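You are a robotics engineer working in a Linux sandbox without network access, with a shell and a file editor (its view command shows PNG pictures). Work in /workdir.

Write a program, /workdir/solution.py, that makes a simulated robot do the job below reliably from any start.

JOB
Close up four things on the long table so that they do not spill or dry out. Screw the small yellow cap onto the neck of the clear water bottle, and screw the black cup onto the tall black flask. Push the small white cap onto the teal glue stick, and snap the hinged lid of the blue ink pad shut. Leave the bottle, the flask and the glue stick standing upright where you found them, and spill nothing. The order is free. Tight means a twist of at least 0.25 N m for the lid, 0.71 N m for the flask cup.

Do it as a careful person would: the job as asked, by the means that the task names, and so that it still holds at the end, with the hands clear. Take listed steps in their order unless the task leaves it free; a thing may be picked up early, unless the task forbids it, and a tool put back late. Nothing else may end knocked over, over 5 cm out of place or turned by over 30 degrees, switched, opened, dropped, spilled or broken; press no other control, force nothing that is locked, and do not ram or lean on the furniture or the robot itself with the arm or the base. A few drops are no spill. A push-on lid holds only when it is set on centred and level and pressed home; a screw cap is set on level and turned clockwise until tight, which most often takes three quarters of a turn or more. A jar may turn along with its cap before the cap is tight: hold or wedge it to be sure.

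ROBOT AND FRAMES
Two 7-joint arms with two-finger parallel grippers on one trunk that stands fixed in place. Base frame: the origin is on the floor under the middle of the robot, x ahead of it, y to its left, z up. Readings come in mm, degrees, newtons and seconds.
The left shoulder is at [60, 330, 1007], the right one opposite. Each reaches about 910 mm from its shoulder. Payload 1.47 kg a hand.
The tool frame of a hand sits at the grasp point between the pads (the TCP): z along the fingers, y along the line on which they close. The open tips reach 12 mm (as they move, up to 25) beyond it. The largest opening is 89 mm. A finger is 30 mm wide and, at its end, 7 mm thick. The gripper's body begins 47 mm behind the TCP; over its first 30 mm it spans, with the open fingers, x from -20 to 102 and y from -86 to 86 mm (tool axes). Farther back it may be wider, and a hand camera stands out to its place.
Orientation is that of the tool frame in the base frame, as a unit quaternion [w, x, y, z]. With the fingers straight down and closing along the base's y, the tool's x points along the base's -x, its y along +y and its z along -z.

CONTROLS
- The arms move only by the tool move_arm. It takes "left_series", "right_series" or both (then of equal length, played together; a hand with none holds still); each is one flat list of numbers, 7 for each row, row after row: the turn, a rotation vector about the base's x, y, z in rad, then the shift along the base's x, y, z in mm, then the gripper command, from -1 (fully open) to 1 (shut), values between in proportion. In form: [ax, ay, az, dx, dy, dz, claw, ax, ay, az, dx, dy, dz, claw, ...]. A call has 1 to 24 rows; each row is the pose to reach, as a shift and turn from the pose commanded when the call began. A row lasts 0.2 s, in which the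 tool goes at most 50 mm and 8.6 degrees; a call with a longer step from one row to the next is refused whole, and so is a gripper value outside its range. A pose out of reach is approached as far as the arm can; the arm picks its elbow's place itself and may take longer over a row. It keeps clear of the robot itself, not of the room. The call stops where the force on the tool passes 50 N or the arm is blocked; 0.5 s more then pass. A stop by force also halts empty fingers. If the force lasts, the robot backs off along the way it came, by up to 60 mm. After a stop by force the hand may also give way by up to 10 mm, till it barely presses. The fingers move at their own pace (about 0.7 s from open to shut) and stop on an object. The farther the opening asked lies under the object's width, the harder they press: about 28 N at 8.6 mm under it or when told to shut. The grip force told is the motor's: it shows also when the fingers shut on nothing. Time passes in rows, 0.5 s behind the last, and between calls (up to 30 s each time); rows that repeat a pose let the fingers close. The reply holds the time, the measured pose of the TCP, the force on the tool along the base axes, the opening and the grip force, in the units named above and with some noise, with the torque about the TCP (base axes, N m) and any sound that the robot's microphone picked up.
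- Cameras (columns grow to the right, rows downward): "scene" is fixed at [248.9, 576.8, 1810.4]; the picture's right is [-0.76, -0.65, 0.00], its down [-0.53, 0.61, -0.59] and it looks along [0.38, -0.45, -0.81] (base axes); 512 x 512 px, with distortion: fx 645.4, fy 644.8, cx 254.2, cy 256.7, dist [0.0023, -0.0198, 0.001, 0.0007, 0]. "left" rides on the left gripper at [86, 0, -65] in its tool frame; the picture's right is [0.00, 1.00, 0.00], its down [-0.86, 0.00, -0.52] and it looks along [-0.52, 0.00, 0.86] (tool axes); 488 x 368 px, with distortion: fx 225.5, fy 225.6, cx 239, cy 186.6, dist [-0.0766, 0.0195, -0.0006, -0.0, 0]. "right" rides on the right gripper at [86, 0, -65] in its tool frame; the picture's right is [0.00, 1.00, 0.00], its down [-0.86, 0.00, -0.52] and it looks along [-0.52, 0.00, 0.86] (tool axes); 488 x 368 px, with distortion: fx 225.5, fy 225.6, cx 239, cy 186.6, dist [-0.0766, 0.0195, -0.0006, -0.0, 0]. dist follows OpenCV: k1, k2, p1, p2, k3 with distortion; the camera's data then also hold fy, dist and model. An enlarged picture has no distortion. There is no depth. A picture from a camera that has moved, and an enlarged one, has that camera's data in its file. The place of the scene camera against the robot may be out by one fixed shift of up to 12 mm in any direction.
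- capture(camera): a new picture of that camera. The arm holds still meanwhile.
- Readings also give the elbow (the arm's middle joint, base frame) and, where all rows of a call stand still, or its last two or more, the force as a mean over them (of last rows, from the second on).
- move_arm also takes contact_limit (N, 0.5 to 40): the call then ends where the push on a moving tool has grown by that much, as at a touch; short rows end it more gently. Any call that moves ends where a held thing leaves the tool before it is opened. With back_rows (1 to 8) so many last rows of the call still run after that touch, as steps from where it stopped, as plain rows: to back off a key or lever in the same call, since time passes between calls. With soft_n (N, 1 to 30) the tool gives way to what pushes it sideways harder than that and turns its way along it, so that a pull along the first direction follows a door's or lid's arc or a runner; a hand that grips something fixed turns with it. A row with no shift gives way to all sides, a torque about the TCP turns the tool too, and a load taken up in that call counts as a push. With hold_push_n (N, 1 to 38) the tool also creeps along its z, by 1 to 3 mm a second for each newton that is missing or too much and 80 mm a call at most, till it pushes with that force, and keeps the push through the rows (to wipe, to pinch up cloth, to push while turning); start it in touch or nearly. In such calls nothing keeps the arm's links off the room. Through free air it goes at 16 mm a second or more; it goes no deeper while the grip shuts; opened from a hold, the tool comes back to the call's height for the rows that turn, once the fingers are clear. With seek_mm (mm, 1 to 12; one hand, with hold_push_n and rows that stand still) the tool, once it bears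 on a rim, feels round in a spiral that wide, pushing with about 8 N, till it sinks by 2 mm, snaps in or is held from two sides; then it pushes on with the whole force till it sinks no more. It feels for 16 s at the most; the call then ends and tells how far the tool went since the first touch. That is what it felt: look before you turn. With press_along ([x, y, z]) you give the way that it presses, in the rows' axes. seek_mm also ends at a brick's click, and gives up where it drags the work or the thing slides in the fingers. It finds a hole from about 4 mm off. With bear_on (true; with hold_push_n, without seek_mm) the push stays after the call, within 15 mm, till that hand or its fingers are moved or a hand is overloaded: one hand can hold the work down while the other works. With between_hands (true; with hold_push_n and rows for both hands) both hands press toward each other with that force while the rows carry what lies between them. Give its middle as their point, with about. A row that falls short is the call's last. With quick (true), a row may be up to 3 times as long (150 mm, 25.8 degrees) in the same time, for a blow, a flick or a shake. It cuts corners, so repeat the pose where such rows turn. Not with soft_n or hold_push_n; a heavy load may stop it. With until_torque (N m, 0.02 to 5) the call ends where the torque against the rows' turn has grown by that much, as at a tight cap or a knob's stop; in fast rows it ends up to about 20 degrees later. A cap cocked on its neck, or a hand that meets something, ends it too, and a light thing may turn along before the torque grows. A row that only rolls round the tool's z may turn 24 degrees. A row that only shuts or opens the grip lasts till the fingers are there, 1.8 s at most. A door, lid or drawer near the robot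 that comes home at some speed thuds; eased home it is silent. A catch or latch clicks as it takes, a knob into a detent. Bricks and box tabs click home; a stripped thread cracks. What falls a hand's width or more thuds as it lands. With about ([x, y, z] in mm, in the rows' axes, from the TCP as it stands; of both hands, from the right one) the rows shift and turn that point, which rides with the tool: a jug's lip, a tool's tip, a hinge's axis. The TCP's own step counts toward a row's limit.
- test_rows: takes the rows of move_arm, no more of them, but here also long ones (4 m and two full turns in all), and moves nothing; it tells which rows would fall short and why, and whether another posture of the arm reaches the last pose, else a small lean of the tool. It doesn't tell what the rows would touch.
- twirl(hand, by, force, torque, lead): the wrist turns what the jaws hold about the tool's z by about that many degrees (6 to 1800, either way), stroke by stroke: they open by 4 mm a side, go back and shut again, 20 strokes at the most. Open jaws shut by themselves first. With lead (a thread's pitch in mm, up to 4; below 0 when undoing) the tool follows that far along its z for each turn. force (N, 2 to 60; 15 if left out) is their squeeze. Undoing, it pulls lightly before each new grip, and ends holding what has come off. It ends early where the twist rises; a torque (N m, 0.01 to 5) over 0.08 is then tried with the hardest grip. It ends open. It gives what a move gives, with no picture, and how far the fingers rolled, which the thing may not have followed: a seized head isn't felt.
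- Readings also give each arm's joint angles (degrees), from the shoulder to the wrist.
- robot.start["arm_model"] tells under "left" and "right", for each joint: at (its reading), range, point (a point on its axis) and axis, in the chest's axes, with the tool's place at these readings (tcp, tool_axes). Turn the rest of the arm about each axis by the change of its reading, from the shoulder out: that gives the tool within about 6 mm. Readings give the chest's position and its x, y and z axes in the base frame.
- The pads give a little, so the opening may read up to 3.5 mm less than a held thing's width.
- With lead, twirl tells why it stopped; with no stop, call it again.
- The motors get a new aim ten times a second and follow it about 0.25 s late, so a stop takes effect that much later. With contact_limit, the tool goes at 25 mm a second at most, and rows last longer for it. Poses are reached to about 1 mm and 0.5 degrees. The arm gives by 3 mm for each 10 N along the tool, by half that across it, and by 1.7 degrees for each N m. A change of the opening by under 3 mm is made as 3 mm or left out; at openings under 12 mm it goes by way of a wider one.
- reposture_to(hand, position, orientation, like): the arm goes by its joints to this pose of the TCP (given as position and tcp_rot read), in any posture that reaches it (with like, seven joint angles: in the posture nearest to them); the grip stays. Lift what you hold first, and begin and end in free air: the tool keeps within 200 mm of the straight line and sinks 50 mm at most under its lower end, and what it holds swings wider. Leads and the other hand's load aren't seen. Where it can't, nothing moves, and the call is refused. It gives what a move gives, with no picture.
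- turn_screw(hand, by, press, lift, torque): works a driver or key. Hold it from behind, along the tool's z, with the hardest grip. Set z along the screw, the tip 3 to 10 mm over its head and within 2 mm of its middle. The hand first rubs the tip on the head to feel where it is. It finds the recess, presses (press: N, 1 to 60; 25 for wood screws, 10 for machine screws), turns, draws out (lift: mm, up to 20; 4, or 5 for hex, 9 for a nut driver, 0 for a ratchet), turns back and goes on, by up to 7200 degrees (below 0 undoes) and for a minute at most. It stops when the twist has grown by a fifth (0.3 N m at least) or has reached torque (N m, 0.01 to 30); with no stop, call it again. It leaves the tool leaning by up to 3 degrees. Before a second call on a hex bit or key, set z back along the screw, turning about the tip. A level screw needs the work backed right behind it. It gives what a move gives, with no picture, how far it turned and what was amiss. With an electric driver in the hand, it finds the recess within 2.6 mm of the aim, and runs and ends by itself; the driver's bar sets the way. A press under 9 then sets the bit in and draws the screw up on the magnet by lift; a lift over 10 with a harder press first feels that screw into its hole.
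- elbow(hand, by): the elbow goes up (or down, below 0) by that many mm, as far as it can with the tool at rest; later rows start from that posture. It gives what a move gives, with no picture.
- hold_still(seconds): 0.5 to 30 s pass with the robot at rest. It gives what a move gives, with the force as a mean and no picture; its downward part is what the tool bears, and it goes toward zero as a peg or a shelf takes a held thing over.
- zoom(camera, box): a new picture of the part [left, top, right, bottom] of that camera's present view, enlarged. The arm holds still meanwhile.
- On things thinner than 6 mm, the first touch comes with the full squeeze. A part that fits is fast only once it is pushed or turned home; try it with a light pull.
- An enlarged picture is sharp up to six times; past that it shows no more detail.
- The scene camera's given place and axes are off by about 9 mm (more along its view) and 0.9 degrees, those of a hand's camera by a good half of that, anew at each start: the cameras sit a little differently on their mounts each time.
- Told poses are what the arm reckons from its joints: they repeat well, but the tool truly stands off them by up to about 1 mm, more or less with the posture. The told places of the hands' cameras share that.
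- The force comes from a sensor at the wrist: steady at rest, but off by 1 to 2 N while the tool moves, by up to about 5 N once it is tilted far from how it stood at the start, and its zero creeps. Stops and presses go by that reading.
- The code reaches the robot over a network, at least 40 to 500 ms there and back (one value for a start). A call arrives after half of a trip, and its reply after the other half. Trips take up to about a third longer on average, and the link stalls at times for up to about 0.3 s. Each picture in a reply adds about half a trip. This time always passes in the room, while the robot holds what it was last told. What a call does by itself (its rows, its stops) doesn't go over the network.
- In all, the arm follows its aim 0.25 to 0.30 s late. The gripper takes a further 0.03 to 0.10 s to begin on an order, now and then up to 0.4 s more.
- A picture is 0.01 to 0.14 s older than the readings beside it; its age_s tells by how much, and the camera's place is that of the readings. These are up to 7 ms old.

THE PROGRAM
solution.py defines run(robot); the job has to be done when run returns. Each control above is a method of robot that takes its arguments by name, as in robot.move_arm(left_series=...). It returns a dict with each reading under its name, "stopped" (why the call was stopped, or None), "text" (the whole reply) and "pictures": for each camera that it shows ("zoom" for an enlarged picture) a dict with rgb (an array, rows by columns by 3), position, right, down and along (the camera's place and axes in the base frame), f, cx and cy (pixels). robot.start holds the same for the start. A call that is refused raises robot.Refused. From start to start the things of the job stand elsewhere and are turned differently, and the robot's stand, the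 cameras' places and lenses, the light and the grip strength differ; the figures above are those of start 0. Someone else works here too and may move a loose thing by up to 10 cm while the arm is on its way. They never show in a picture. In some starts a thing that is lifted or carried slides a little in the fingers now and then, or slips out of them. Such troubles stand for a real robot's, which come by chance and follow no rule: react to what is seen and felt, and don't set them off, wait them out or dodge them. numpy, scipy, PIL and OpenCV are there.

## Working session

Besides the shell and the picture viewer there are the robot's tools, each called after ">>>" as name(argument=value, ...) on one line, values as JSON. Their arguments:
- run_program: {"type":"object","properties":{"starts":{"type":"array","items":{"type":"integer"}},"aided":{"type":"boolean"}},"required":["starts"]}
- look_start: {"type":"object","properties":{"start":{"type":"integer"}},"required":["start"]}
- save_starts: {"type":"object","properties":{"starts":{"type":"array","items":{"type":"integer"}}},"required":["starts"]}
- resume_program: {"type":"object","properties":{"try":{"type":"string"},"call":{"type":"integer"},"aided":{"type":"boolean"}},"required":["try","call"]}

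Start 0 reads:
time: 0.0
left_position: [359.9, 596.5, 1186.0]
left_tcp_rot: [0.0, 0.0, 1.0, -0.001]
left_wrist_force: [0.0, 0.0, 0.0]
left_wrist_torque: [0.0, 0.0, 0.0]
left_finger_gap: 88.7
left_finger_force: 0.1
left_joint angles: [-33.7, -10.5, -6.8, 91.7, -1.2, 98.8, 139.5]
left_elbow: [54.9, 334.0, 1304.8]
right_position: [363.4, -146.9, 1159.7]
right_tcp_rot: [0.0, 0.001, 1.0, 0.0]
right_wrist_force: [0.0, 0.0, 0.0]
right_wrist_torque: [0.0, 0.0, 0.0]
right_finger_gap: 88.7
right_finger_force: 0.0
right_joint angles: [57.4, -22.7, -19.2, 105.8, -7.3, 95.6, -141.1]
right_elbow: [38.0, -395.9, 1296.1]
chest position: [0.1, 0.1, 1006.9]
chest axes: [[1.0, -0.0002, 0.0], [0.0002, 1.0, 0.0], [0.0, 0.0, 1.0]]
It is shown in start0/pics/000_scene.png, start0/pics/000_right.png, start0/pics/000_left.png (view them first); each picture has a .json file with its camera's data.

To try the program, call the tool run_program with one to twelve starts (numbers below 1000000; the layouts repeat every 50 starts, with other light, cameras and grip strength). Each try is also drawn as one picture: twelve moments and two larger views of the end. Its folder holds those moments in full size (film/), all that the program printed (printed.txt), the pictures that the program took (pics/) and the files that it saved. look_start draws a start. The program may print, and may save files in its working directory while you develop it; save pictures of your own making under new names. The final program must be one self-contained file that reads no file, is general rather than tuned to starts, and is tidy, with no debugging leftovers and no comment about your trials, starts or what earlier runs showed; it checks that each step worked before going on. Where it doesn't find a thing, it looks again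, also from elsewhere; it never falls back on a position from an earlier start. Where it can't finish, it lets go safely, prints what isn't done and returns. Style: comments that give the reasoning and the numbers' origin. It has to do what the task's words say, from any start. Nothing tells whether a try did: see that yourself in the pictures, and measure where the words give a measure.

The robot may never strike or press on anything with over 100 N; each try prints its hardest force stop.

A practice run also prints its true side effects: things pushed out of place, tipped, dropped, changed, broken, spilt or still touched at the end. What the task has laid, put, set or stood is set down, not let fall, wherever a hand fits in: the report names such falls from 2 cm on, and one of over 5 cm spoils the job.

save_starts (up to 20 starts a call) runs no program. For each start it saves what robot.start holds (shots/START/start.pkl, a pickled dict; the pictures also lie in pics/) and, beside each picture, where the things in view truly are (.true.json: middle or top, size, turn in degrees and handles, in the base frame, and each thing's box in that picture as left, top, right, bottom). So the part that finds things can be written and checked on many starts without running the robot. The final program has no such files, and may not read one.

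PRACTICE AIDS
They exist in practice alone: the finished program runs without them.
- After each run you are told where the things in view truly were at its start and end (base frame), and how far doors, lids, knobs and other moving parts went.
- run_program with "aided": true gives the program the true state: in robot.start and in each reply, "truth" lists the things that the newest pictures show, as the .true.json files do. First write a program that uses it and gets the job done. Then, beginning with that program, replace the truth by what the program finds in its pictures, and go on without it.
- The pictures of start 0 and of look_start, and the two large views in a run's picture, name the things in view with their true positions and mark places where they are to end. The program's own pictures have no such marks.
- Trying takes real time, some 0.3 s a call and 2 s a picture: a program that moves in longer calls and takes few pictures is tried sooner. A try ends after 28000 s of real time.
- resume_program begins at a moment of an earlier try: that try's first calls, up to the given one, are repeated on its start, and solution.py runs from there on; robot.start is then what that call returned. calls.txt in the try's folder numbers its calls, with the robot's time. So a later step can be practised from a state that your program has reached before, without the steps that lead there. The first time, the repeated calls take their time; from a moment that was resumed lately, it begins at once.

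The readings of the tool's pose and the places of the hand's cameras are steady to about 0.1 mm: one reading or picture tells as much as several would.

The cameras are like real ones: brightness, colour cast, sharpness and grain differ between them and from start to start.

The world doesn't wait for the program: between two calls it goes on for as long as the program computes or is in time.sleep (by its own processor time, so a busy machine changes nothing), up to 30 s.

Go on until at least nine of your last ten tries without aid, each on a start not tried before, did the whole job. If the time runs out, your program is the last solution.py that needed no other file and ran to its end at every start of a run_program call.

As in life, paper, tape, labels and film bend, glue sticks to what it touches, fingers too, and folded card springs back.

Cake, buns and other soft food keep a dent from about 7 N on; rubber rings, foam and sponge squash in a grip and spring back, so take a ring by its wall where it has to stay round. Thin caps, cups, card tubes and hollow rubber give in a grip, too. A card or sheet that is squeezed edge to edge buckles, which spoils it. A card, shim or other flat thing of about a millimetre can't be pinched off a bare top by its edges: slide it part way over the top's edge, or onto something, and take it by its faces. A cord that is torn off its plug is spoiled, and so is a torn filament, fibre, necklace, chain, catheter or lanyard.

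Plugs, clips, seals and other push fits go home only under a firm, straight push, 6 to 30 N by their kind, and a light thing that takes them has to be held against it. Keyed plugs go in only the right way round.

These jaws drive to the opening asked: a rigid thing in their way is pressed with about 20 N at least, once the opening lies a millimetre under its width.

```bash
cd /workdir; ls -laR . | head -50; cat start0/pics/*.json; nproc; free -g; python3 -c "import numpy, scipy, cv2, PIL, sys; print(sys.version, numpy.__version__, scipy.__version__, cv2.__version__)"
```

```text
.:
total 16
drwxr-xr-x  4 agent agent 4096 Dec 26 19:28 .
drwxr-xr-x 22 root  root  4096 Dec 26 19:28 ..
drwxr-xr-x  2 agent agent 4096 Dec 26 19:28 pics
drwxr-xr-x  3 agent agent 4096 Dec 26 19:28 start0

./pics:
total 8
drwxr-xr-x 2 agent agent 4096 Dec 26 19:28 .
drwxr-xr-x 4 agent agent 4096 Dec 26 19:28 ..

./start0:
total 12
drwxr-xr-x 3 agent agent 4096 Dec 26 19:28 .
drwxr-xr-x 4 agent agent 4096 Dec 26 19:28 ..
drwxr-xr-x 2 agent agent 4096 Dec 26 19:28 pics

./start0/pics:
total 944
drwxr-xr-x 2 agent agent   4096 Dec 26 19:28 .
drwxr-xr-x 3 agent agent   4096 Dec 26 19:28 ..
-rw-r--r-- 1 agent agent    271 Jan  1  1970 000_left.json
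-rw-r--r-- 1 agent agent 241425 Jan  1  1970 000_left.png
-rw-r--r-- 1 agent agent    272 Jan  1  1970 000_right.json
-rw-r--r-- 1 agent agent 270798 Jan  1  1970 000_right.png
-rw-r--r-- 1 agent agent    273 Jan  1  1970 000_scene.json
-rw-r--r-- 1 agent agent 426148 Jan  1  1970 000_scene.png
{"position": [272.7, 596.4, 1250.2], "right": [0.0006, 1.0, -0.0018], "down": [0.8556, 0.0004, 0.5176], "along": [0.5176, -0.0018, -0.8556], "f": 225.5, "cx": 239.0, "cy": 186.6, "fy": 225.6, "dist": [-0.0766, 0.0195, -0.0006, -0.0, 0], "model": "radial", "age_s": 0.048}{"position": [277.1, -147.3, 1224.3], "right": [0.0007, 1.0, 0.0001], "down": [0.8559, -0.0006, 0.5173], "along": [0.5173, -0.0002, -0.8559], "f": 225.5, "cx": 239.0, "cy": 186.6, "fy": 225.6, "dist": [-0.0766, 0.0195, -0.0006, -0.0, 0], "model": "radial", "age_s": 0.043}{"position": [248.9, 576.8, 1810.4], "right": [-0.7579, -0.6523, 0.0], "down": [-0.5272, 0.6125, -0.589], "along": [0.3842, -0.4464, -0.8081], "f": 645.4, "cx": 254.2, "cy": 256.7, "fy": 644.8, "dist": [0.0023, -0.0198, 0.001, 0.0007, 0], "model": "radial", "age_s": 0.031}2
               total        used        free      shared  buff/cache   available
Mem:               3           0           3           0           0           3
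Swap:              0           0           0
3.13.15 (main, Aug  5 2026, 12:25:43) [GCC 15.3.0] 2.3.5 1.16.1 4.12.0
```

View /workdir/start0/pics/000_scene.png

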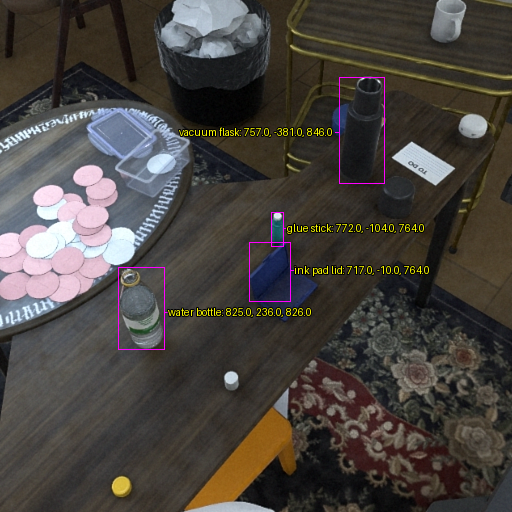

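View /workdir/start0/pics/000_right.png

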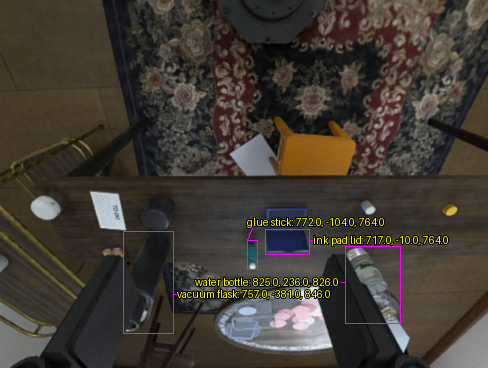

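View /workdir/start0/pics/000_left.png

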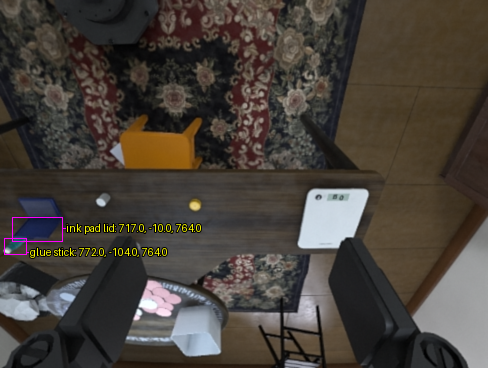

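>>> save_starts(starts=[0,1,2,3,4,5,6,7,8,9,10,11,12,13,14,15,16,17,18,19])

```text
shots/0: start.pkl, pics/000_scene.true.json, pics/000_right.true.json, pics/000_left.true.json
shots/1: start.pkl, pics/000_scene.true.json, pics/000_right.true.json, pics/000_left.true.json
shots/2: start.pkl, pics/000_scene.true.json, pics/000_right.true.json, pics/000_left.true.json
shots/3: start.pkl, pics/000_scene.true.json, pics/000_right.true.json, pics/000_left.true.json
shots/4: start.pkl, pics/000_scene.true.json, pics/000_right.true.json, pics/000_left.true.json
shots/5: start.pkl, pics/000_scene.true.json, pics/000_right.true.json, pics/000_left.true.json
shots/6: start.pkl, pics/000_scene.true.json, pics/000_right.true.json, pics/000_left.true.json
shots/7: start.pkl, pics/000_scene.true.json, pics/000_right.true.json, pics/000_left.true.json
shots/8: start.pkl, pics/000_scene.true.json, pics/000_right.true.json, pics/000_left.true.json
shots/9: start.pkl, pics/000_scene.true.json, pics/000_right.true.json, pics/000_left.true.json
shots/10: start.pkl, pics/000_scene.true.json, pics/000_right.true.json, pics/000_left.true.json
shots/11: start.pkl, pics/000_scene.true.json, pics/000_right.true.json, pics/000_left.true.json
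shots/12: start.pkl, pics/000_scene.true.json, pics/000_right.true.json, pics/000_left.true.json
shots/13: start.pkl, pics/000_scene.true.json, pics/000_right.true.json, pics/000_left.true.json
shots/14: start.pkl, pics/000_scene.true.json, pics/000_right.true.json, pics/000_left.true.json
shots/15: start.pkl, pics/000_scene.true.json, pics/000_right.true.json, pics/000_left.true.json
shots/16: start.pkl, pics/000_scene.true.json, pics/000_right.true.json, pics/000_left.true.json
shots/17: start.pkl, pics/000_scene.true.json, pics/000_right.true.json, pics/000_left.true.json
shots/18: start.pkl, pics/000_scene.true.json, pics/000_right.true.json, pics/000_left.true.json
shots/19: start.pkl, pics/000_scene.true.json, pics/000_right.true.json, pics/000_left.true.json
```

>>> look_start(start=1)

```text
time: 0.0
left_position: [327.9, 628.3, 1113.8]
left_tcp_rot: [0.0, 0.0, 1.0, 0.0]
left_wrist_force: [0.0, 0.0, 0.0]
left_wrist_torque: [0.0, 0.0, 0.0]
left_finger_gap: 88.8
left_finger_force: 0.0
left_joint angles: [-47.3, -14.4, -0.7, 107.9, -0.2, 86.5, 132.1]
left_elbow: [45.0, 314.1, 1304.0]
right_position: [362.6, -147.6, 1169.0]
right_tcp_rot: [0.0, 0.0, 1.0, 0.0]
right_wrist_force: [0.0, 0.0, 0.0]
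right_wrist_torque: [0.0, 0.0, 0.0]
right_finger_gap: 88.8
right_finger_force: 0.0
right_joint angles: [60.9, -22.7, -21.5, 103.9, -8.2, 97.3, -140.2]
right_elbow: [44.0, -399.0, 1296.1]
chest position: [0.0, -0.0, 1007.2]
chest axes: [[1.0, -0.0002, 0.0], [0.0002, 1.0, 0.0], [0.0, 0.0, 1.0]]
pictures: runs/002_start1/pics/000_scene.png, runs/002_start1/pics/000_right.png, runs/002_start1/pics/000_left.png
```

```bash
cd /workdir; ls shots/0 shots/0/pics; cat shots/0/pics/000_scene.true.json; echo; cat shots/0/pics/000_right.true.json; echo; python3 -c "
import pickle
s=pickle.load(open('shots/0/start.pkl','rb'))
for k,v in s.items():
    if k=='pictures':
        for c,p in v.items():
            print(c,{a:(b if a!='rgb' else b.shape) for a,b in p.items()})
    else: print(k,':',v)
"
```

```text
shots/0:
pics
start.pkl

shots/0/pics:
000_left.json
000_left.png
000_left.true.json
000_right.json
000_right.png
000_right.true.json
000_scene.json
000_scene.png
000_scene.true.json
{"time_s": 0.0, "things": [{"name": "water bottle", "centre": [825.0, 236.0, 826.0], "size": [64.0, 64.0, 213.0], "yaw": -110.0, "tilt": 0, "foot_top_z": [720.0, 933.0], "box": [118, 267, 164, 349]}, {"name": "vacuum flask", "centre": [757.0, -381.0, 846.0], "size": [76.0, 76.0, 253.0], "yaw": 134.0, "tilt": 0, "foot_top_z": [720.0, 973.0], "box": [339, 77, 384, 183]}, {"name": "glue stick", "centre": [772.0, -104.0, 764.0], "size": [25.0, 25.0, 89.0], "yaw": 121.0, "tilt": 0, "foot_top_z": [720.0, 809.0], "box": [271, 212, 283, 246]}, {"name": "ink pad lid", "centre": [717.0, -10.0, 764.0], "handles": [[724.0, -10.0, 802.0]], "moves": "turns", "axis": [0.0, 1.0, 0.0], "pivot": [706.0, -10.0, 729.0], "now": 100.0, "shut_open": [0.0, 174.0], "box": [249, 242, 290, 301]}]}
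{"time_s": 0.0, "things": [{"name": "water bottle", "centre": [825.0, 236.0, 826.0], "size": [64.0, 64.0, 213.0], "yaw": -110.0, "tilt": 0, "foot_top_z": [720.0, 933.0], "box": [345, 246, 400, 323]}, {"name": "vacuum flask", "centre": [757.0, -381.0, 846.0], "size": [76.0, 76.0, 253.0], "yaw": 134.0, "tilt": 0, "foot_top_z": [720.0, 973.0], "box": [123, 231, 173, 333]}, {"name": "glue stick", "centre": [772.0, -104.0, 764.0], "size": [25.0, 25.0, 89.0], "yaw": 121.0, "tilt": 0, "foot_top_z": [720.0, 809.0], "box": [247, 240, 257, 269]}, {"name": "ink pad lid", "centre": [717.0, -10.0, 764.0], "handles": [[724.0, -10.0, 802.0]], "moves": "turns", "axis": [0.0, 1.0, 0.0], "pivot": [706.0, -10.0, 729.0], "now": 100.0, "shut_open": [0.0, 174.0], "box": [265, 229, 309, 254]}]}
stopped : None
text : time: 0.0
left_position: [359.9, 596.5, 1186.0]
left_tcp_rot: [0.0, 0.0, 1.0, -0.001]
left_wrist_force: [0.0, 0.0, 0.0]
left_wrist_torque: [0.0, 0.0, 0.0]
left_finger_gap: 88.7
left_finger_force: 0.1
left_joint angles: [-33.7, -10.5, -6.8, 91.7, -1.2, 98.8, 139.5]
left_elbow: [54.9, 334.0, 1304.8]
right_position: [363.4, -146.9, 1159.7]
right_tcp_rot: [0.0, 0.001, 1.0, 0.0]
right_wrist_force: [0.0, 0.0, 0.0]
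right_wrist_torque: [0.0, 0.0, 0.0]
right_finger_gap: 88.7
right_finger_force: 0.0
right_joint angles: [57.4, -22.7, -19.2, 105.8, -7.3, 95.6, -141.1]
right_elbow: [38.0, -395.9, 1296.1]
chest position: [0.1, 0.1, 1006.9]
chest axes: [[1.0, -0.0002, 0.0], [0.0002, 1.0, 0.0], [0.0, 0.0, 1.0]]
time : 0.0
left_position : [359.9, 596.5, 1186.0]
left_tcp_rot : [0.0, 0.0, 1.0, -0.001]
left_wrist_force : [0.0, 0.0, 0.0]
left_wrist_torque : [0.0, 0.0, 0.0]
left_finger_gap : 88.7
left_finger_force : 0.1
left_joint angles : [-33.7, -10.5, -6.8, 91.7, -1.2, 98.8, 139.5]
left_elbow : [54.9, 334.0, 1304.8]
right_position : [363.4, -146.9, 1159.7]
right_tcp_rot : [0.0, 0.001, 1.0, 0.0]
right_wrist_force : [0.0, 0.0, 0.0]
right_wrist_torque : [0.0, 0.0, 0.0]
right_finger_gap : 88.7
right_finger_force : 0.0
right_joint angles : [57.4, -22.7, -19.2, 105.8, -7.3, 95.6, -141.1]
right_elbow : [38.0, -395.9, 1296.1]
chest position : [0.1, 0.1, 1006.9]
chest axes : [[1.0, -0.0002, 0.0], [0.0002, 1.0, 0.0], [0.0, 0.0, 1.0]]
scene {'position': array([ 248.9,  576.8, 1810.4]), 'right': array([-0.7579, -0.6523,  0.    ]), 'down': array([-0.5272,  0.6125, -0.589 ]), 'along': array([ 0.3842, -0.4464, -0.8081]), 'f': 645.4, 'cx': 254.2, 'cy': 256.7, 'fy': 644.8, 'dist': array([ 0.0023, -0.0198,  0.001 ,  0.0007,  0.    ]), 'model': 'radial', 'age_s': 0.031, 'rgb': (512, 512, 3)}
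right {'position': array([ 277.1, -147.3, 1224.3]), 'right': array([7.e-04, 1.e+00, 1.e-04]), 'down': array([ 8.559e-01, -6.000e-04,  5.173e-01]), 'along': array([ 5.173e-01, -2.000e-04, -8.559e-01]), 'f': 225.5, 'cx': 239.0, 'cy': 186.6, 'fy': 225.6, 'dist': array([-0.0766,  0.0195, -0.0006, -0.    ,  0.    ]), 'model': 'radial', 'age_s': 0.043, 'rgb': (368, 488, 3)}
left {'position': array([ 272.7,  596.4, 1250.2]), 'right': array([ 6.0e-04,  1.0e+00, -1.8e-03]), 'down': array([8.556e-01, 4.000e-04, 5.176e-01]), 'along': array([ 0.5176, -0.0018, -0.8556]), 'f': 225.5, 'cx': 239.0, 'cy': 186.6, 'fy': 225.6, 'dist': array([-0.0766,  0.0195, -0.0006, -0.    ,  0.    ]), 'model': 'radial', 'age_s': 0.048, 'rgb': (368, 488, 3)}
arm_model : {'left': {'at': [-33.67, -10.51, -6.77, 91.73, -1.18, 98.77, 139.48], 'range': [[-175.0, 175.0], [-116.0, 118.0], [-175.0, 175.0], [-3.0, 181.0], [-175.0, 175.0], [-95.0, 178.0], [-175.0, 175.0]], 'point': [[60.0, 330.0, 0.0], [60.0, 330.0, 0.0], [15.5, 300.4, 288.1], [54.7, 333.9, 297.6], [302.1, 547.5, 426.0], [302.1, 547.5, 426.0], [359.9, 596.7, 328.9]], 'axis': [[0.0, 0.0, -1.0], [-0.5543, 0.8323, 0.0], [0.1518, 0.1011, -0.9832], [-0.647, 0.7622, -0.0215], [-0.7515, -0.6422, -0.1513], [-0.6495, 0.7603, -0.0012], [0.0001, 0.0017, 1.0]], 'slides': [False, False, False, False, False, False, False], 'tcp': [359.9, 596.5, 179.1], 'tool_axes': [[-1.0, 0.0003, 0.0001], [0.0003, 1.0, -0.0017], [-0.0001, -0.0017, -1.0]]}, 'right': {'at': [57.41, -22.66, -19.22, 105.84, -7.31, 95.64, -141.1], 'range': [[-175.0, 175.0], [-116.0, 118.0], [-175.0, 175.0], [-3.0, 181.0], [-175.0, 175.0], [-95.0, 178.0], [-175.0, 175.0]], 'point': [[60.0, -330.0, 0.0], [60.0, -330.0, 0.0], [-0.8, -425.1, 270.4], [38.4, -395.9, 289.5], [304.2, -194.5, 399.6], [304.2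, -194.5, 399.6], [363.3, -146.8, 302.6]], 'axis': [[0.0, 0.0, 1.0], [-0.8425, 0.5387, 0.0], [-0.2075, -0.3246, 0.9228], [-0.6319, 0.7646, 0.1268], [0.7751, 0.6242, 0.0981], [-0.6273, 0.7788, 0.0003], [-0.0003, 0.0001, -1.0]], 'slides': [False, False, False, False, False, False, False], 'tcp': [363.3, -146.8, 152.8], 'tool_axes': [[-1.0, 0.0008, 0.0003], [0.0008, 1.0, 0.0001], [-0.0003, 0.0001, -1.0]]}}
```

>>> save_starts(starts=[20,21,22,23,24,25,26,27,28,29,30,31,32,33,34,35,36,37,38,39])

```text
shots/20: start.pkl, pics/000_scene.true.json, pics/000_right.true.json, pics/000_left.true.json
shots/21: start.pkl, pics/000_scene.true.json, pics/000_right.true.json, pics/000_left.true.json
shots/22: start.pkl, pics/000_scene.true.json, pics/000_right.true.json, pics/000_left.true.json
shots/23: start.pkl, pics/000_scene.true.json, pics/000_right.true.json, pics/000_left.true.json
shots/24: start.pkl, pics/000_scene.true.json, pics/000_right.true.json, pics/000_left.true.json
shots/25: start.pkl, pics/000_scene.true.json, pics/000_right.true.json, pics/000_left.true.json
shots/26: start.pkl, pics/000_scene.true.json, pics/000_right.true.json, pics/000_left.true.json
shots/27: start.pkl, pics/000_scene.true.json, pics/000_right.true.json, pics/000_left.true.json
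shots/28: start.pkl, pics/000_scene.true.json, pics/000_right.true.json, pics/000_left.true.json
shots/29: start.pkl, pics/000_scene.true.json, pics/000_right.true.json, pics/000_left.true.json
shots/30: start.pkl, pics/000_scene.true.json, pics/000_right.true.json, pics/000_left.true.json
shots/31: start.pkl, pics/000_scene.true.json, pics/000_right.true.json, pics/000_left.true.json
shots/32: start.pkl, pics/000_scene.true.json, pics/000_right.true.json, pics/000_left.true.json
shots/33: start.pkl, pics/000_scene.true.json, pics/000_right.true.json, pics/000_left.true.json
shots/34: start.pkl, pics/000_scene.true.json, pics/000_right.true.json, pics/000_left.true.json
shots/35: start.pkl, pics/000_scene.true.json, pics/000_right.true.json, pics/000_left.true.json
shots/36: start.pkl, pics/000_scene.true.json, pics/000_right.true.json, pics/000_left.true.json
shots/37: start.pkl, pics/000_scene.true.json, pics/000_right.true.json, pics/000_left.true.json
shots/38: start.pkl, pics/000_scene.true.json, pics/000_right.true.json, pics/000_left.true.json
shots/39: start.pkl, pics/000_scene.true.json, pics/000_right.true.json, pics/000_left.true.json
```

>>> save_starts(starts=[40,41,42,43,44,45,46,47,48,49])

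```text
shots/40: start.pkl, pics/000_scene.true.json, pics/000_right.true.json, pics/000_left.true.json
shots/41: start.pkl, pics/000_scene.true.json, pics/000_right.true.json, pics/000_left.true.json
shots/42: start.pkl, pics/000_scene.true.json, pics/000_right.true.json, pics/000_left.true.json
shots/43: start.pkl, pics/000_scene.true.json, pics/000_right.true.json, pics/000_left.true.json
shots/44: start.pkl, pics/000_scene.true.json, pics/000_right.true.json, pics/000_left.true.json
shots/45: start.pkl, pics/000_scene.true.json, pics/000_right.true.json, pics/000_left.true.json
shots/46: start.pkl, pics/000_scene.true.json, pics/000_right.true.json, pics/000_left.true.json
shots/47: start.pkl, pics/000_scene.true.json, pics/000_right.true.json, pics/000_left.true.json
shots/48: start.pkl, pics/000_scene.true.json, pics/000_right.true.json, pics/000_left.true.json
shots/49: start.pkl, pics/000_scene.true.json, pics/000_right.true.json, pics/000_left.true.json
```

```bash
cd /workdir; mkdir -p dev; cat > dev/summ.py <<'E'
import json,pickle,numpy as np
from PIL import Image
for s in range(50):
    T={}
    for c in ['scene','right','left']:
        for t in json.load(open(f'shots/{s}/pics/000_{c}.true.json'))['things']:
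            T.setdefault(t['name'],t)
    st=pickle.load(open(f'shots/{s}/start.pkl','rb'))
    o=f'{s:2d} '
    for n in ['water bottle','vacuum flask','glue stick']:
        t=T.get(n)
        if t: o+=f"{n[:4]} {t['centre'][0]:.0f},{t['centre'][1]:.0f} d{t['size'][0]:.0f} z{t['foot_top_z'][0]:.0f}-{t['foot_top_z'][1]:.0f} | "
        else: o+=n+' none | '
    t=T.get('ink pad lid')
    if t: o+=f"ink piv{t['pivot']} ax{t['axis'][:2]} now{t['now']} h{t['handles']}"
    o+=str([n for n in T if n not in ['water bottle','vacuum flask','glue stick','ink pad lid']])
    print(o)
for s in range(50):
    st=pickle.load(open(f'shots/{s}/start.pkl','rb'))
    print(s,st['left_position'],st['right_position'],st['scene']['position'] if 'scene' in st else st['pictures']['scene']['position'],st['pictures']['scene']['f'],st['pictures']['left']['f'],st['chest position'])
for k in range(0,50,9):
    im=Image.new('RGB',(512*3,512*3))
    for i in range(9):
        if k+i<50: im.paste(Image.fromarray(pickle.load(open(f'shots/{k+i}/start.pkl','rb'))['pictures']['scene']['rgb']),(512*(i%3),512*(i//3)))
    im.save(f'dev/scene_{k}.png')
E
python3 dev/summ.py
```

```text
 0 wate 825,236 d64 z720-933 | vacu 757,-381 d76 z720-973 | glue 772,-104 d25 z720-809 | ink piv[706.0, -10.0, 729.0] ax[0.0, 1.0] now100.0 h[[724.0, -10.0, 802.0]][]
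 1 wate 675,373 d64 z720-933 | vacu 682,-214 d76 z720-973 | glue 643,133 d25 z720-809 | ink piv[556.0, -60.0, 729.0] ax[0.0, 1.0] now100.0 h[[574.0, -60.0, 802.0]]['kitchen scale tare button']
 2 wate 712,183 d64 z720-933 | vacu 613,-239 d76 z720-973 | glue 579,192 d25 z720-809 | ink piv[606.0, -60.0, 729.0] ax[0.0, 1.0] now100.0 h[[624.0, -60.0, 802.0]]['glue stick cap', 'lid', 'ink pad']
 3 wate 752,379 d64 z720-933 | vacu 701,-431 d76 z720-973 | glue 806,-148 d25 z720-809 | ink piv[706.0, -110.0, 729.0] ax[0.0, 1.0] now100.0 h[[724.0, -110.0, 802.0]][]
 4 wate 732,170 d64 z720-933 | vacu 805,-288 d76 z720-973 | glue 606,-10 d25 z720-809 | ink piv[656.0, -110.0, 729.0] ax[0.0, 1.0] now100.0 h[[674.0, -110.0, 802.0]]['kitchen scale tare button', 'kitchen scale']
 5 wate 597,317 d64 z720-933 | vacu 737,-174 d76 z720-973 | glue 745,341 d25 z720-809 | ink piv[706.0, -10.0, 729.0] ax[0.0, 1.0] now100.0 h[[724.0, -10.0, 802.0]]['glue stick cap']
 6 wate 800,140 d64 z720-933 | vacu 777,-180 d76 z720-973 | glue 702,163 d25 z720-809 | ink piv[656.0, -10.0, 729.0] ax[0.0, 1.0] now100.0 h[[674.0, -10.0, 802.0]][]
 7 wate 775,102 d64 z720-933 | vacu 719,-164 d76 z720-973 | glue 588,280 d25 z720-809 | ink piv[706.0, -10.0, 729.0] ax[0.0, 1.0] now100.0 h[[724.0, -10.0, 802.0]][]
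 8 wate 614,585 d64 z720-933 | vacu 735,-110 d76 z720-973 | glue 773,319 d25 z720-809 | ink piv[656.0, -60.0, 729.0] ax[0.0, 1.0] now100.0 h[[674.0, -60.0, 802.0]][]
 9 wate 618,455 d64 z720-933 | vacu 763,-184 d76 z720-973 | glue 753,226 d25 z720-809 | ink piv[656.0, -110.0, 729.0] ax[0.0, 1.0] now100.0 h[[674.0, -110.0, 802.0]][]
10 wate 796,386 d64 z720-933 | vacu 807,-423 d76 z720-973 | glue 760,28 d25 z720-809 | ink piv[706.0, -60.0, 729.0] ax[0.0, 1.0] now100.0 h[[724.0, -60.0, 802.0]][]
11 wate 722,314 d64 z720-933 | vacu 736,-185 d76 z720-973 | glue 693,137 d25 z720-809 | ink piv[656.0, -10.0, 729.0] ax[0.0, 1.0] now100.0 h[[674.0, -10.0, 802.0]][]
12 wate 755,118 d64 z720-933 | vacu 732,-40 d76 z720-973 | glue 535,2 d25 z720-809 | ink piv[656.0, -10.0, 729.0] ax[0.0, 1.0] now100.0 h[[674.0, -10.0, 802.0]][]
13 wate 545,450 d64 z720-933 | vacu 553,-227 d76 z720-973 | glue 717,128 d25 z720-809 | ink piv[656.0, -110.0, 729.0] ax[0.0, 1.0] now100.0 h[[674.0, -110.0, 802.0]][]
14 wate 806,443 d64 z720-933 | vacu 611,-179 d76 z720-973 | glue 764,-55 d25 z720-809 | ink piv[656.0, -10.0, 729.0] ax[0.0, 1.0] now100.0 h[[674.0, -10.0, 802.0]][]
15 wate 636,331 d64 z720-933 | vacu 747,-351 d76 z720-973 | glue 664,-171 d25 z720-809 | ink piv[656.0, -60.0, 729.0] ax[0.0, 1.0] now100.0 h[[674.0, -60.0, 802.0]][]
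16 wate 634,330 d64 z720-933 | vacu 483,-301 d76 z720-973 | glue 735,168 d25 z720-809 | ink piv[606.0, -110.0, 729.0] ax[0.0, 1.0] now100.0 h[[624.0, -110.0, 802.0]]['kitchen scale tare button', 'ink pad']
17 wate 725,466 d64 z720-933 | vacu 778,-244 d76 z720-973 | glue 696,-42 d25 z720-809 | ink piv[656.0, -60.0, 729.0] ax[0.0, 1.0] now100.0 h[[674.0, -60.0, 802.0]][]
18 wate 778,297 d64 z720-933 | vacu 719,-245 d76 z720-973 | glue 690,249 d25 z720-809 | ink piv[706.0, -10.0, 729.0] ax[0.0, 1.0] now100.0 h[[724.0, -10.0, 802.0]][]
19 wate 760,54 d64 z720-933 | vacu 744,-261 d76 z720-973 | glue 741,-41 d25 z720-809 | ink piv[706.0, -110.0, 729.0] ax[0.0, 1.0] now100.0 h[[724.0, -110.0, 802.0]][]
20 wate 631,542 d64 z720-933 | vacu 725,-95 d76 z720-973 | glue 746,236 d25 z720-809 | ink piv[656.0, -60.0, 729.0] ax[0.0, 1.0] now100.0 h[[674.0, -60.0, 802.0]][]
21 wate 524,196 d64 z720-933 | vacu 493,-300 d76 z720-973 | glue 681,-116 d25 z720-809 | ink piv[606.0, -110.0, 729.0] ax[0.0, 1.0] now100.0 h[[624.0, -110.0, 802.0]][]
22 wate 726,463 d64 z720-933 | vacu 618,-281 d76 z720-973 | glue 736,-81 d25 z720-809 | ink piv[656.0, -110.0, 729.0] ax[0.0, 1.0] now100.0 h[[674.0, -110.0, 802.0]][]
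23 wate 680,160 d64 z720-933 | vacu 801,-87 d76 z720-973 | glue 709,-118 d25 z720-809 | ink piv[656.0, -110.0, 729.0] ax[0.0, 1.0] now100.0 h[[674.0, -110.0, 802.0]][]
24 wate 545,204 d64 z720-933 | vacu 476,-222 d76 z720-973 | glue 339,225 d25 z720-809 | ink piv[406.0, -110.0, 729.0] ax[0.0, 1.0] now100.0 h[[424.0, -110.0, 802.0]]['glue stick cap']
25 wate 576,282 d64 z720-933 | vacu 745,-290 d76 z720-973 | glue 531,-38 d25 z720-809 | ink piv[656.0, -60.0, 729.0] ax[0.0, 1.0] now100.0 h[[674.0, -60.0, 802.0]][]
26 wate 660,359 d64 z720-933 | vacu 557,-287 d76 z720-973 | glue 568,181 d25 z720-809 | ink piv[556.0, -60.0, 729.0] ax[0.0, 1.0] now100.0 h[[574.0, -60.0, 802.0]][]
27 wate 675,561 d64 z720-933 | vacu 710,-286 d76 z720-973 | glue 649,280 d25 z720-809 | ink piv[656.0, -10.0, 729.0] ax[0.0, 1.0] now100.0 h[[674.0, -10.0, 802.0]][]
28 wate 796,245 d64 z720-933 | vacu 701,-384 d76 z720-973 | glue 687,90 d25 z720-809 | ink piv[656.0, -10.0, 729.0] ax[0.0, 1.0] now100.0 h[[674.0, -10.0, 802.0]]['glue stick cap']
29 wate 700,178 d64 z720-933 | vacu 769,-401 d76 z720-973 | glue 652,94 d25 z720-809 | ink piv[656.0, -10.0, 729.0] ax[0.0, 1.0] now100.0 h[[674.0, -10.0, 802.0]][]
30 wate 586,-6 d64 z720-933 | vacu 728,-391 d76 z720-973 | glue 690,-186 d25 z720-809 | ink piv[656.0, -110.0, 729.0] ax[0.0, 1.0] now100.0 h[[674.0, -110.0, 802.0]]['glue stick cap']
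31 wate 731,210 d64 z720-933 | vacu 751,-88 d76 z720-973 | glue 585,311 d25 z720-809 | ink piv[656.0, -60.0, 729.0] ax[0.0, 1.0] now100.0 h[[674.0, -60.0, 802.0]][]
32 wate 709,69 d64 z720-933 | vacu 756,-299 d76 z720-973 | glue 699,-82 d25 z720-809 | ink piv[656.0, -60.0, 729.0] ax[0.0, 1.0] now100.0 h[[674.0, -60.0, 802.0]][]
33 wate 536,568 d64 z720-933 | vacu 761,-360 d76 z720-973 | glue 760,333 d25 z720-809 | ink piv[656.0, -60.0, 729.0] ax[0.0, 1.0] now100.0 h[[674.0, -60.0, 802.0]][]
34 wate 791,82 d64 z720-933 | vacu 705,-450 d76 z720-973 | glue 516,-51 d25 z720-809 | ink piv[656.0, -60.0, 729.0] ax[0.0, 1.0] now100.0 h[[674.0, -60.0, 802.0]][]
35 wate 775,344 d64 z720-933 | vacu 757,-201 d76 z720-973 | glue 608,267 d25 z720-809 | ink piv[706.0, -10.0, 729.0] ax[0.0, 1.0] now100.0 h[[724.0, -10.0, 802.0]][]
36 wate 839,458 d64 z720-933 | vacu 724,-214 d76 z720-973 | glue 807,326 d25 z720-809 | ink piv[706.0, -10.0, 729.0] ax[0.0, 1.0] now100.0 h[[724.0, -10.0, 802.0]][]
37 wate 610,452 d64 z720-933 | vacu 644,-475 d76 z720-973 | glue 769,286 d25 z720-809 | ink piv[656.0, -110.0, 729.0] ax[0.0, 1.0] now100.0 h[[674.0, -110.0, 802.0]][]
38 wate 804,297 d64 z720-933 | vacu 790,-304 d76 z720-973 | glue 699,36 d25 z720-809 | ink piv[706.0, -60.0, 729.0] ax[0.0, 1.0] now100.0 h[[724.0, -60.0, 802.0]][]
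39 wate 728,516 d64 z720-933 | vacu 772,-430 d76 z720-973 | glue 782,-131 d25 z720-809 | ink piv[706.0, -60.0, 729.0] ax[0.0, 1.0] now100.0 h[[724.0, -60.0, 802.0]][]
40 wate 536,377 d64 z720-933 | vacu 656,-310 d76 z720-973 | glue 674,-2 d25 z720-809 | ink piv[656.0, -110.0, 729.0] ax[0.0, 1.0] now100.0 h[[674.0, -110.0, 802.0]]['glue stick cap']
41 wate 645,527 d64 z720-933 | vacu 772,-184 d76 z720-973 | glue 851,-74 d25 z720-809 | ink piv[706.0, -60.0, 729.0] ax[0.0, 1.0] now100.0 h[[724.0, -60.0, 802.0]][]
42 wate 476,512 d64 z720-933 | vacu 723,-231 d76 z720-973 | glue 663,203 d25 z720-809 | ink piv[606.0, -60.0, 729.0] ax[0.0, 1.0] now100.0 h[[624.0, -60.0, 802.0]][]
43 wate 800,240 d64 z720-933 | vacu 716,-62 d76 z720-973 | glue 663,-141 d25 z720-809 | ink piv[656.0, -10.0, 729.0] ax[0.0, 1.0] now100.0 h[[674.0, -10.0, 802.0]][]
44 wate 585,261 d64 z720-933 | vacu 584,-206 d76 z720-973 | glue 669,65 d25 z720-809 | ink piv[706.0, -60.0, 729.0] ax[0.0, 1.0] now100.0 h[[724.0, -60.0, 802.0]][]
45 wate 640,236 d64 z720-933 | vacu 739,-269 d76 z720-973 | glue 657,303 d25 z720-809 | ink piv[706.0, -60.0, 729.0] ax[0.0, 1.0] now100.0 h[[724.0, -60.0, 802.0]][]
46 wate 726,282 d64 z720-933 | vacu 678,-456 d76 z720-973 | glue 677,133 d25 z720-809 | ink piv[606.0, -60.0, 729.0] ax[0.0, 1.0] now100.0 h[[624.0, -60.0, 802.0]][]
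47 wate 833,335 d64 z720-933 | vacu 795,-245 d76 z720-973 | glue 687,139 d25 z720-809 | ink piv[706.0, -10.0, 729.0] ax[0.0, 1.0] now100.0 h[[724.0, -10.0, 802.0]][]
48 wate 670,524 d64 z720-933 | vacu 663,-235 d76 z720-973 | glue 834,11 d25 z720-809 | ink piv[706.0, -60.0, 729.0] ax[0.0, 1.0] now100.0 h[[724.0, -60.0, 802.0]][]
49 wate 558,310 d64 z720-933 | vacu 777,-189 d76 z720-973 | glue 768,13 d25 z720-809 | ink piv[656.0, -10.0, 729.0] ax[0.0, 1.0] now100.0 h[[674.0, -10.0, 802.0]][]
0 [359.9, 596.5, 1186.0] [363.4, -146.9, 1159.7] [ 248.9  576.8 1810.4] 645.4 225.5 [0.1, 0.1, 1006.9]
1 [327.9, 628.3, 1113.8] [362.6, -147.6, 1169.0] [1075.9  103.9 1746.6] 388.6 225.5 [0.0, -0.0, 1007.2]
2 [401.1, 230.8, 1105.7] [371.8, -123.1, 1123.9] [1096.7   29.2 1656.2] 422.1 225.5 [-0.1, -0.1, 1007.1]
3 [374.8, 113.6, 1175.0] [358.2, -158.2, 1128.0] [ 675.   614.2 1618.2] 474.7 225.5 [0.1, -0.1, 1006.8]
4 [461.2, 654.8, 1083.6] [358.8, -157.0, 1192.8] [ 609.1 -648.3 1669. ] 539.9 225.5 [0.1, -0.1, 1006.9]
5 [383.0, 260.6, 1110.3] [371.0, -125.6, 1128.7] [ 657.8 -476.4 1678.9] 538.1 225.5 [0.0, 0.2, 1006.9]
6 [356.4, 160.2, 1150.7] [368.7, -131.9, 1194.1] [ 246.6  923.  1836.8] 684.1 225.5 [0.0, 0.1, 1007.0]
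7 [358.2, 158.6, 1184.5] [376.2, -109.6, 1192.4] [1126.6 -411.6 1552.4] 435.4 225.5 [0.1, -0.1, 1007.0]
8 [289.3, 658.6, 1194.1] [375.6, -108.5, 1151.6] [ 310.5 -695.  1527.1] 537.5 225.5 [-0.1, 0.0, 1007.1]
9 [325.1, 630.3, 1171.6] [361.3, -152.3, 1109.7] [  67.4  955.5 1290.4] 614.1 225.5 [0.1, 0.1, 1007.0]
10 [354.0, 602.5, 1127.0] [347.4, -180.7, 1202.6] [1243.8 -584.5 1475. ] 434.1 225.5 [-0.0, -0.0, 1006.9]
11 [319.3, 635.1, 1156.0] [381.2, -87.9, 1181.8] [ 189.5  621.8 1755.1] 582.6 225.5 [-0.1, 0.0, 1006.9]
12 [346.9, 181.4, 1170.5] [377.9, -104.0, 1112.7] [ 436.8 -576.5 1626.4] 509.0 225.5 [-0.1, -0.0, 1007.0]
13 [334.7, 620.6, 1128.1] [357.9, -158.1, 1173.8] [1058.8  669.5 1579.1] 407.9 225.5 [0.2, -0.1, 1007.1]
14 [325.4, 630.6, 1138.9] [372.0, -122.2, 1171.3] [ 555.1 1014.6 1455. ] 483.9 225.5 [0.1, 0.0, 1006.9]
15 [365.7, 139.5, 1197.4] [345.4, -184.5, 1188.4] [ 781.3  537.7 1674.2] 464.3 225.5 [0.1, -0.0, 1007.1]
16 [348.9, 607.5, 1115.4] [373.0, -118.8, 1110.5] [ 843.7  868.  1504.2] 520.2 225.5 [0.0, 0.1, 1007.2]
17 [361.7, 148.9, 1212.8] [369.5, -131.0, 1130.9] [ 193.4  726.2 1547.8] 428.4 225.5 [-0.1, -0.0, 1006.8]
18 [320.0, 634.9, 1164.0] [377.8, -102.6, 1208.7] [ 474.6 -928.2 1782.1] 684.1 225.5 [-0.0, -0.0, 1007.0]
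19 [363.0, 147.2, 1178.7] [357.8, -160.1, 1124.3] [1089.9 -492.8 1466.7] 482.0 225.5 [0.1, 0.1, 1007.1]
20 [300.1, 651.8, 1187.4] [386.4, -63.7, 1130.4] [1219.   372.  1718.9] 393.2 225.5 [-0.1, -0.0, 1007.1]
21 [371.3, 125.5, 1160.2] [345.0, -185.0, 1145.3] [1044.4  172.9 1612.5] 424.7 225.5 [-0.0, -0.0, 1007.1]
22 [370.5, 127.1, 1174.5] [353.8, -167.4, 1181.0] [ 958.4 -481.8 1605.8] 394.9 225.5 [-0.1, -0.1, 1006.9]
23 [363.3, 591.4, 1128.2] [366.3, -138.9, 1124.7] [ 606.6 -701.  1522.6] 516.4 225.5 [0.0, -0.1, 1007.2]
24 [365.9, 140.2, 1160.8] [360.9, -151.5, 1201.3] [ 657.3  693.9 1410. ] 508.1 225.5 [-0.1, -0.0, 1007.0]
25 [359.2, 154.4, 1177.6] [354.4, -166.3, 1213.5] [1086.8  239.3 1684.6] 421.7 225.5 [-0.0, -0.1, 1007.0]
26 [349.1, 177.3, 1194.7] [364.2, -142.9, 1204.8] [ 282.6  861.5 1206.4] 550.4 225.5 [0.0, 0.0, 1006.9]
27 [356.7, 293.8, 1162.5] [374.6, -114.0, 1165.9] [ 665.5 -484.7 1661.3] 399.0 225.5 [-0.2, -0.0, 1007.0]
28 [345.1, 186.2, 1118.3] [358.1, -159.3, 1110.1] [ 914.5 -548.1 1639.7] 450.8 225.5 [-0.2, -0.1, 1007.0]
29 [357.8, 159.9, 1209.0] [363.9, -144.4, 1132.1] [ 654.1  614.1 1713.9] 470.5 225.5 [0.1, 0.1, 1007.1]
30 [374.8, 113.8, 1106.3] [334.6, -203.4, 1186.5] [  155.2 -1189.7  1231.7] 684.1 225.5 [0.1, 0.0, 1007.3]
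31 [332.5, 207.3, 1161.2] [363.7, -145.3, 1196.0] [ 674.3  829.5 1895.5] 650.7 225.5 [0.1, 0.2, 1007.1]
32 [378.7, 98.6, 1176.2] [354.9, -165.4, 1149.0] [1403.9  190.1 1892.1] 575.4 225.5 [-0.1, -0.0, 1007.2]
33 [319.1, 227.0, 1156.9] [456.7, -71.3, 1155.3] [1100.7 -490.  1540.8] 468.1 225.5 [0.0, 0.1, 1007.0]
34 [370.6, 125.7, 1202.0] [331.2, -209.1, 1139.3] [1134.6  462.9 1585.7] 398.1 225.5 [-0.0, 0.1, 1007.0]
35 [313.3, 640.6, 1176.4] [369.5, -130.2, 1190.0] [ 563.3 -592.3 1709.7] 514.8 225.5 [0.2, -0.1, 1007.1]
36 [302.5, 648.9, 1201.2] [374.6, -114.1, 1150.6] [ 450.  -599.3 1686.9] 470.2 225.5 [0.0, -0.0, 1007.0]
37 [363.4, 145.9, 1175.3] [374.0, -116.6, 1163.0] [1105.7 -239.  1720.8] 383.3 225.5 [-0.1, -0.0, 1007.0]
38 [351.7, 604.1, 1190.3] [363.9, -143.4, 1145.7] [ 274.8 -825.9 1962.7] 655.8 225.5 [0.1, -0.0, 1006.7]
39 [365.8, 139.7, 1189.0] [356.3, -161.7, 1128.2] [ 259.3  955.7 1908.7] 684.1 225.5 [0.0, -0.0, 1007.0]
40 [373.2, 119.4, 1109.5] [341.7, -190.3, 1179.6] [ -31.2  941.3 1582.5] 684.1 225.5 [0.1, 0.1, 1006.8]
41 [340.5, 193.7, 1206.2] [375.9, -110.2, 1111.1] [1017.8 -399.5 1638. ] 433.4 225.5 [0.0, 0.0, 1007.2]
42 [337.6, 197.6, 1144.8] [370.1, -127.5, 1180.7] [ 978.9 -378.1 1607. ] 435.0 225.5 [0.1, -0.1, 1007.1]
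43 [340.9, 615.0, 1194.7] [359.5, -155.7, 1112.9] [ -63.8  688.2 1525.3] 566.6 225.5 [0.1, 0.0, 1007.0]
44 [406.0, 222.2, 1137.0] [355.8, -164.4, 1141.2] [ 641.6  741.3 1466.9] 500.9 225.5 [-0.2, -0.1, 1007.0]
45 [347.3, 181.5, 1176.6] [363.5, -145.9, 1133.9] [  42.2  670.4 1216.8] 469.1 225.5 [-0.0, -0.1, 1007.1]
46 [356.1, 599.9, 1154.5] [354.9, -165.0, 1149.5] [1084.   661.8 1583.2] 361.1 225.5 [0.1, -0.0, 1007.0]
47 [324.5, 630.8, 1139.1] [383.6, -80.0, 1125.7] [ 516.6 1016.1 1475.3] 519.3 225.5 [0.0, -0.1, 1007.0]
48 [357.4, 160.0, 1140.7] [372.5, -121.5, 1193.7] [1110.1 -448.6 1533.7] 426.7 225.5 [-0.1, -0.0, 1006.9]
49 [362.3, 148.6, 1187.3] [369.8, -129.5, 1177.5] [ 136.2  533.7 1621.7] 448.3 225.5 [-0.1, -0.1, 1007.1]
```

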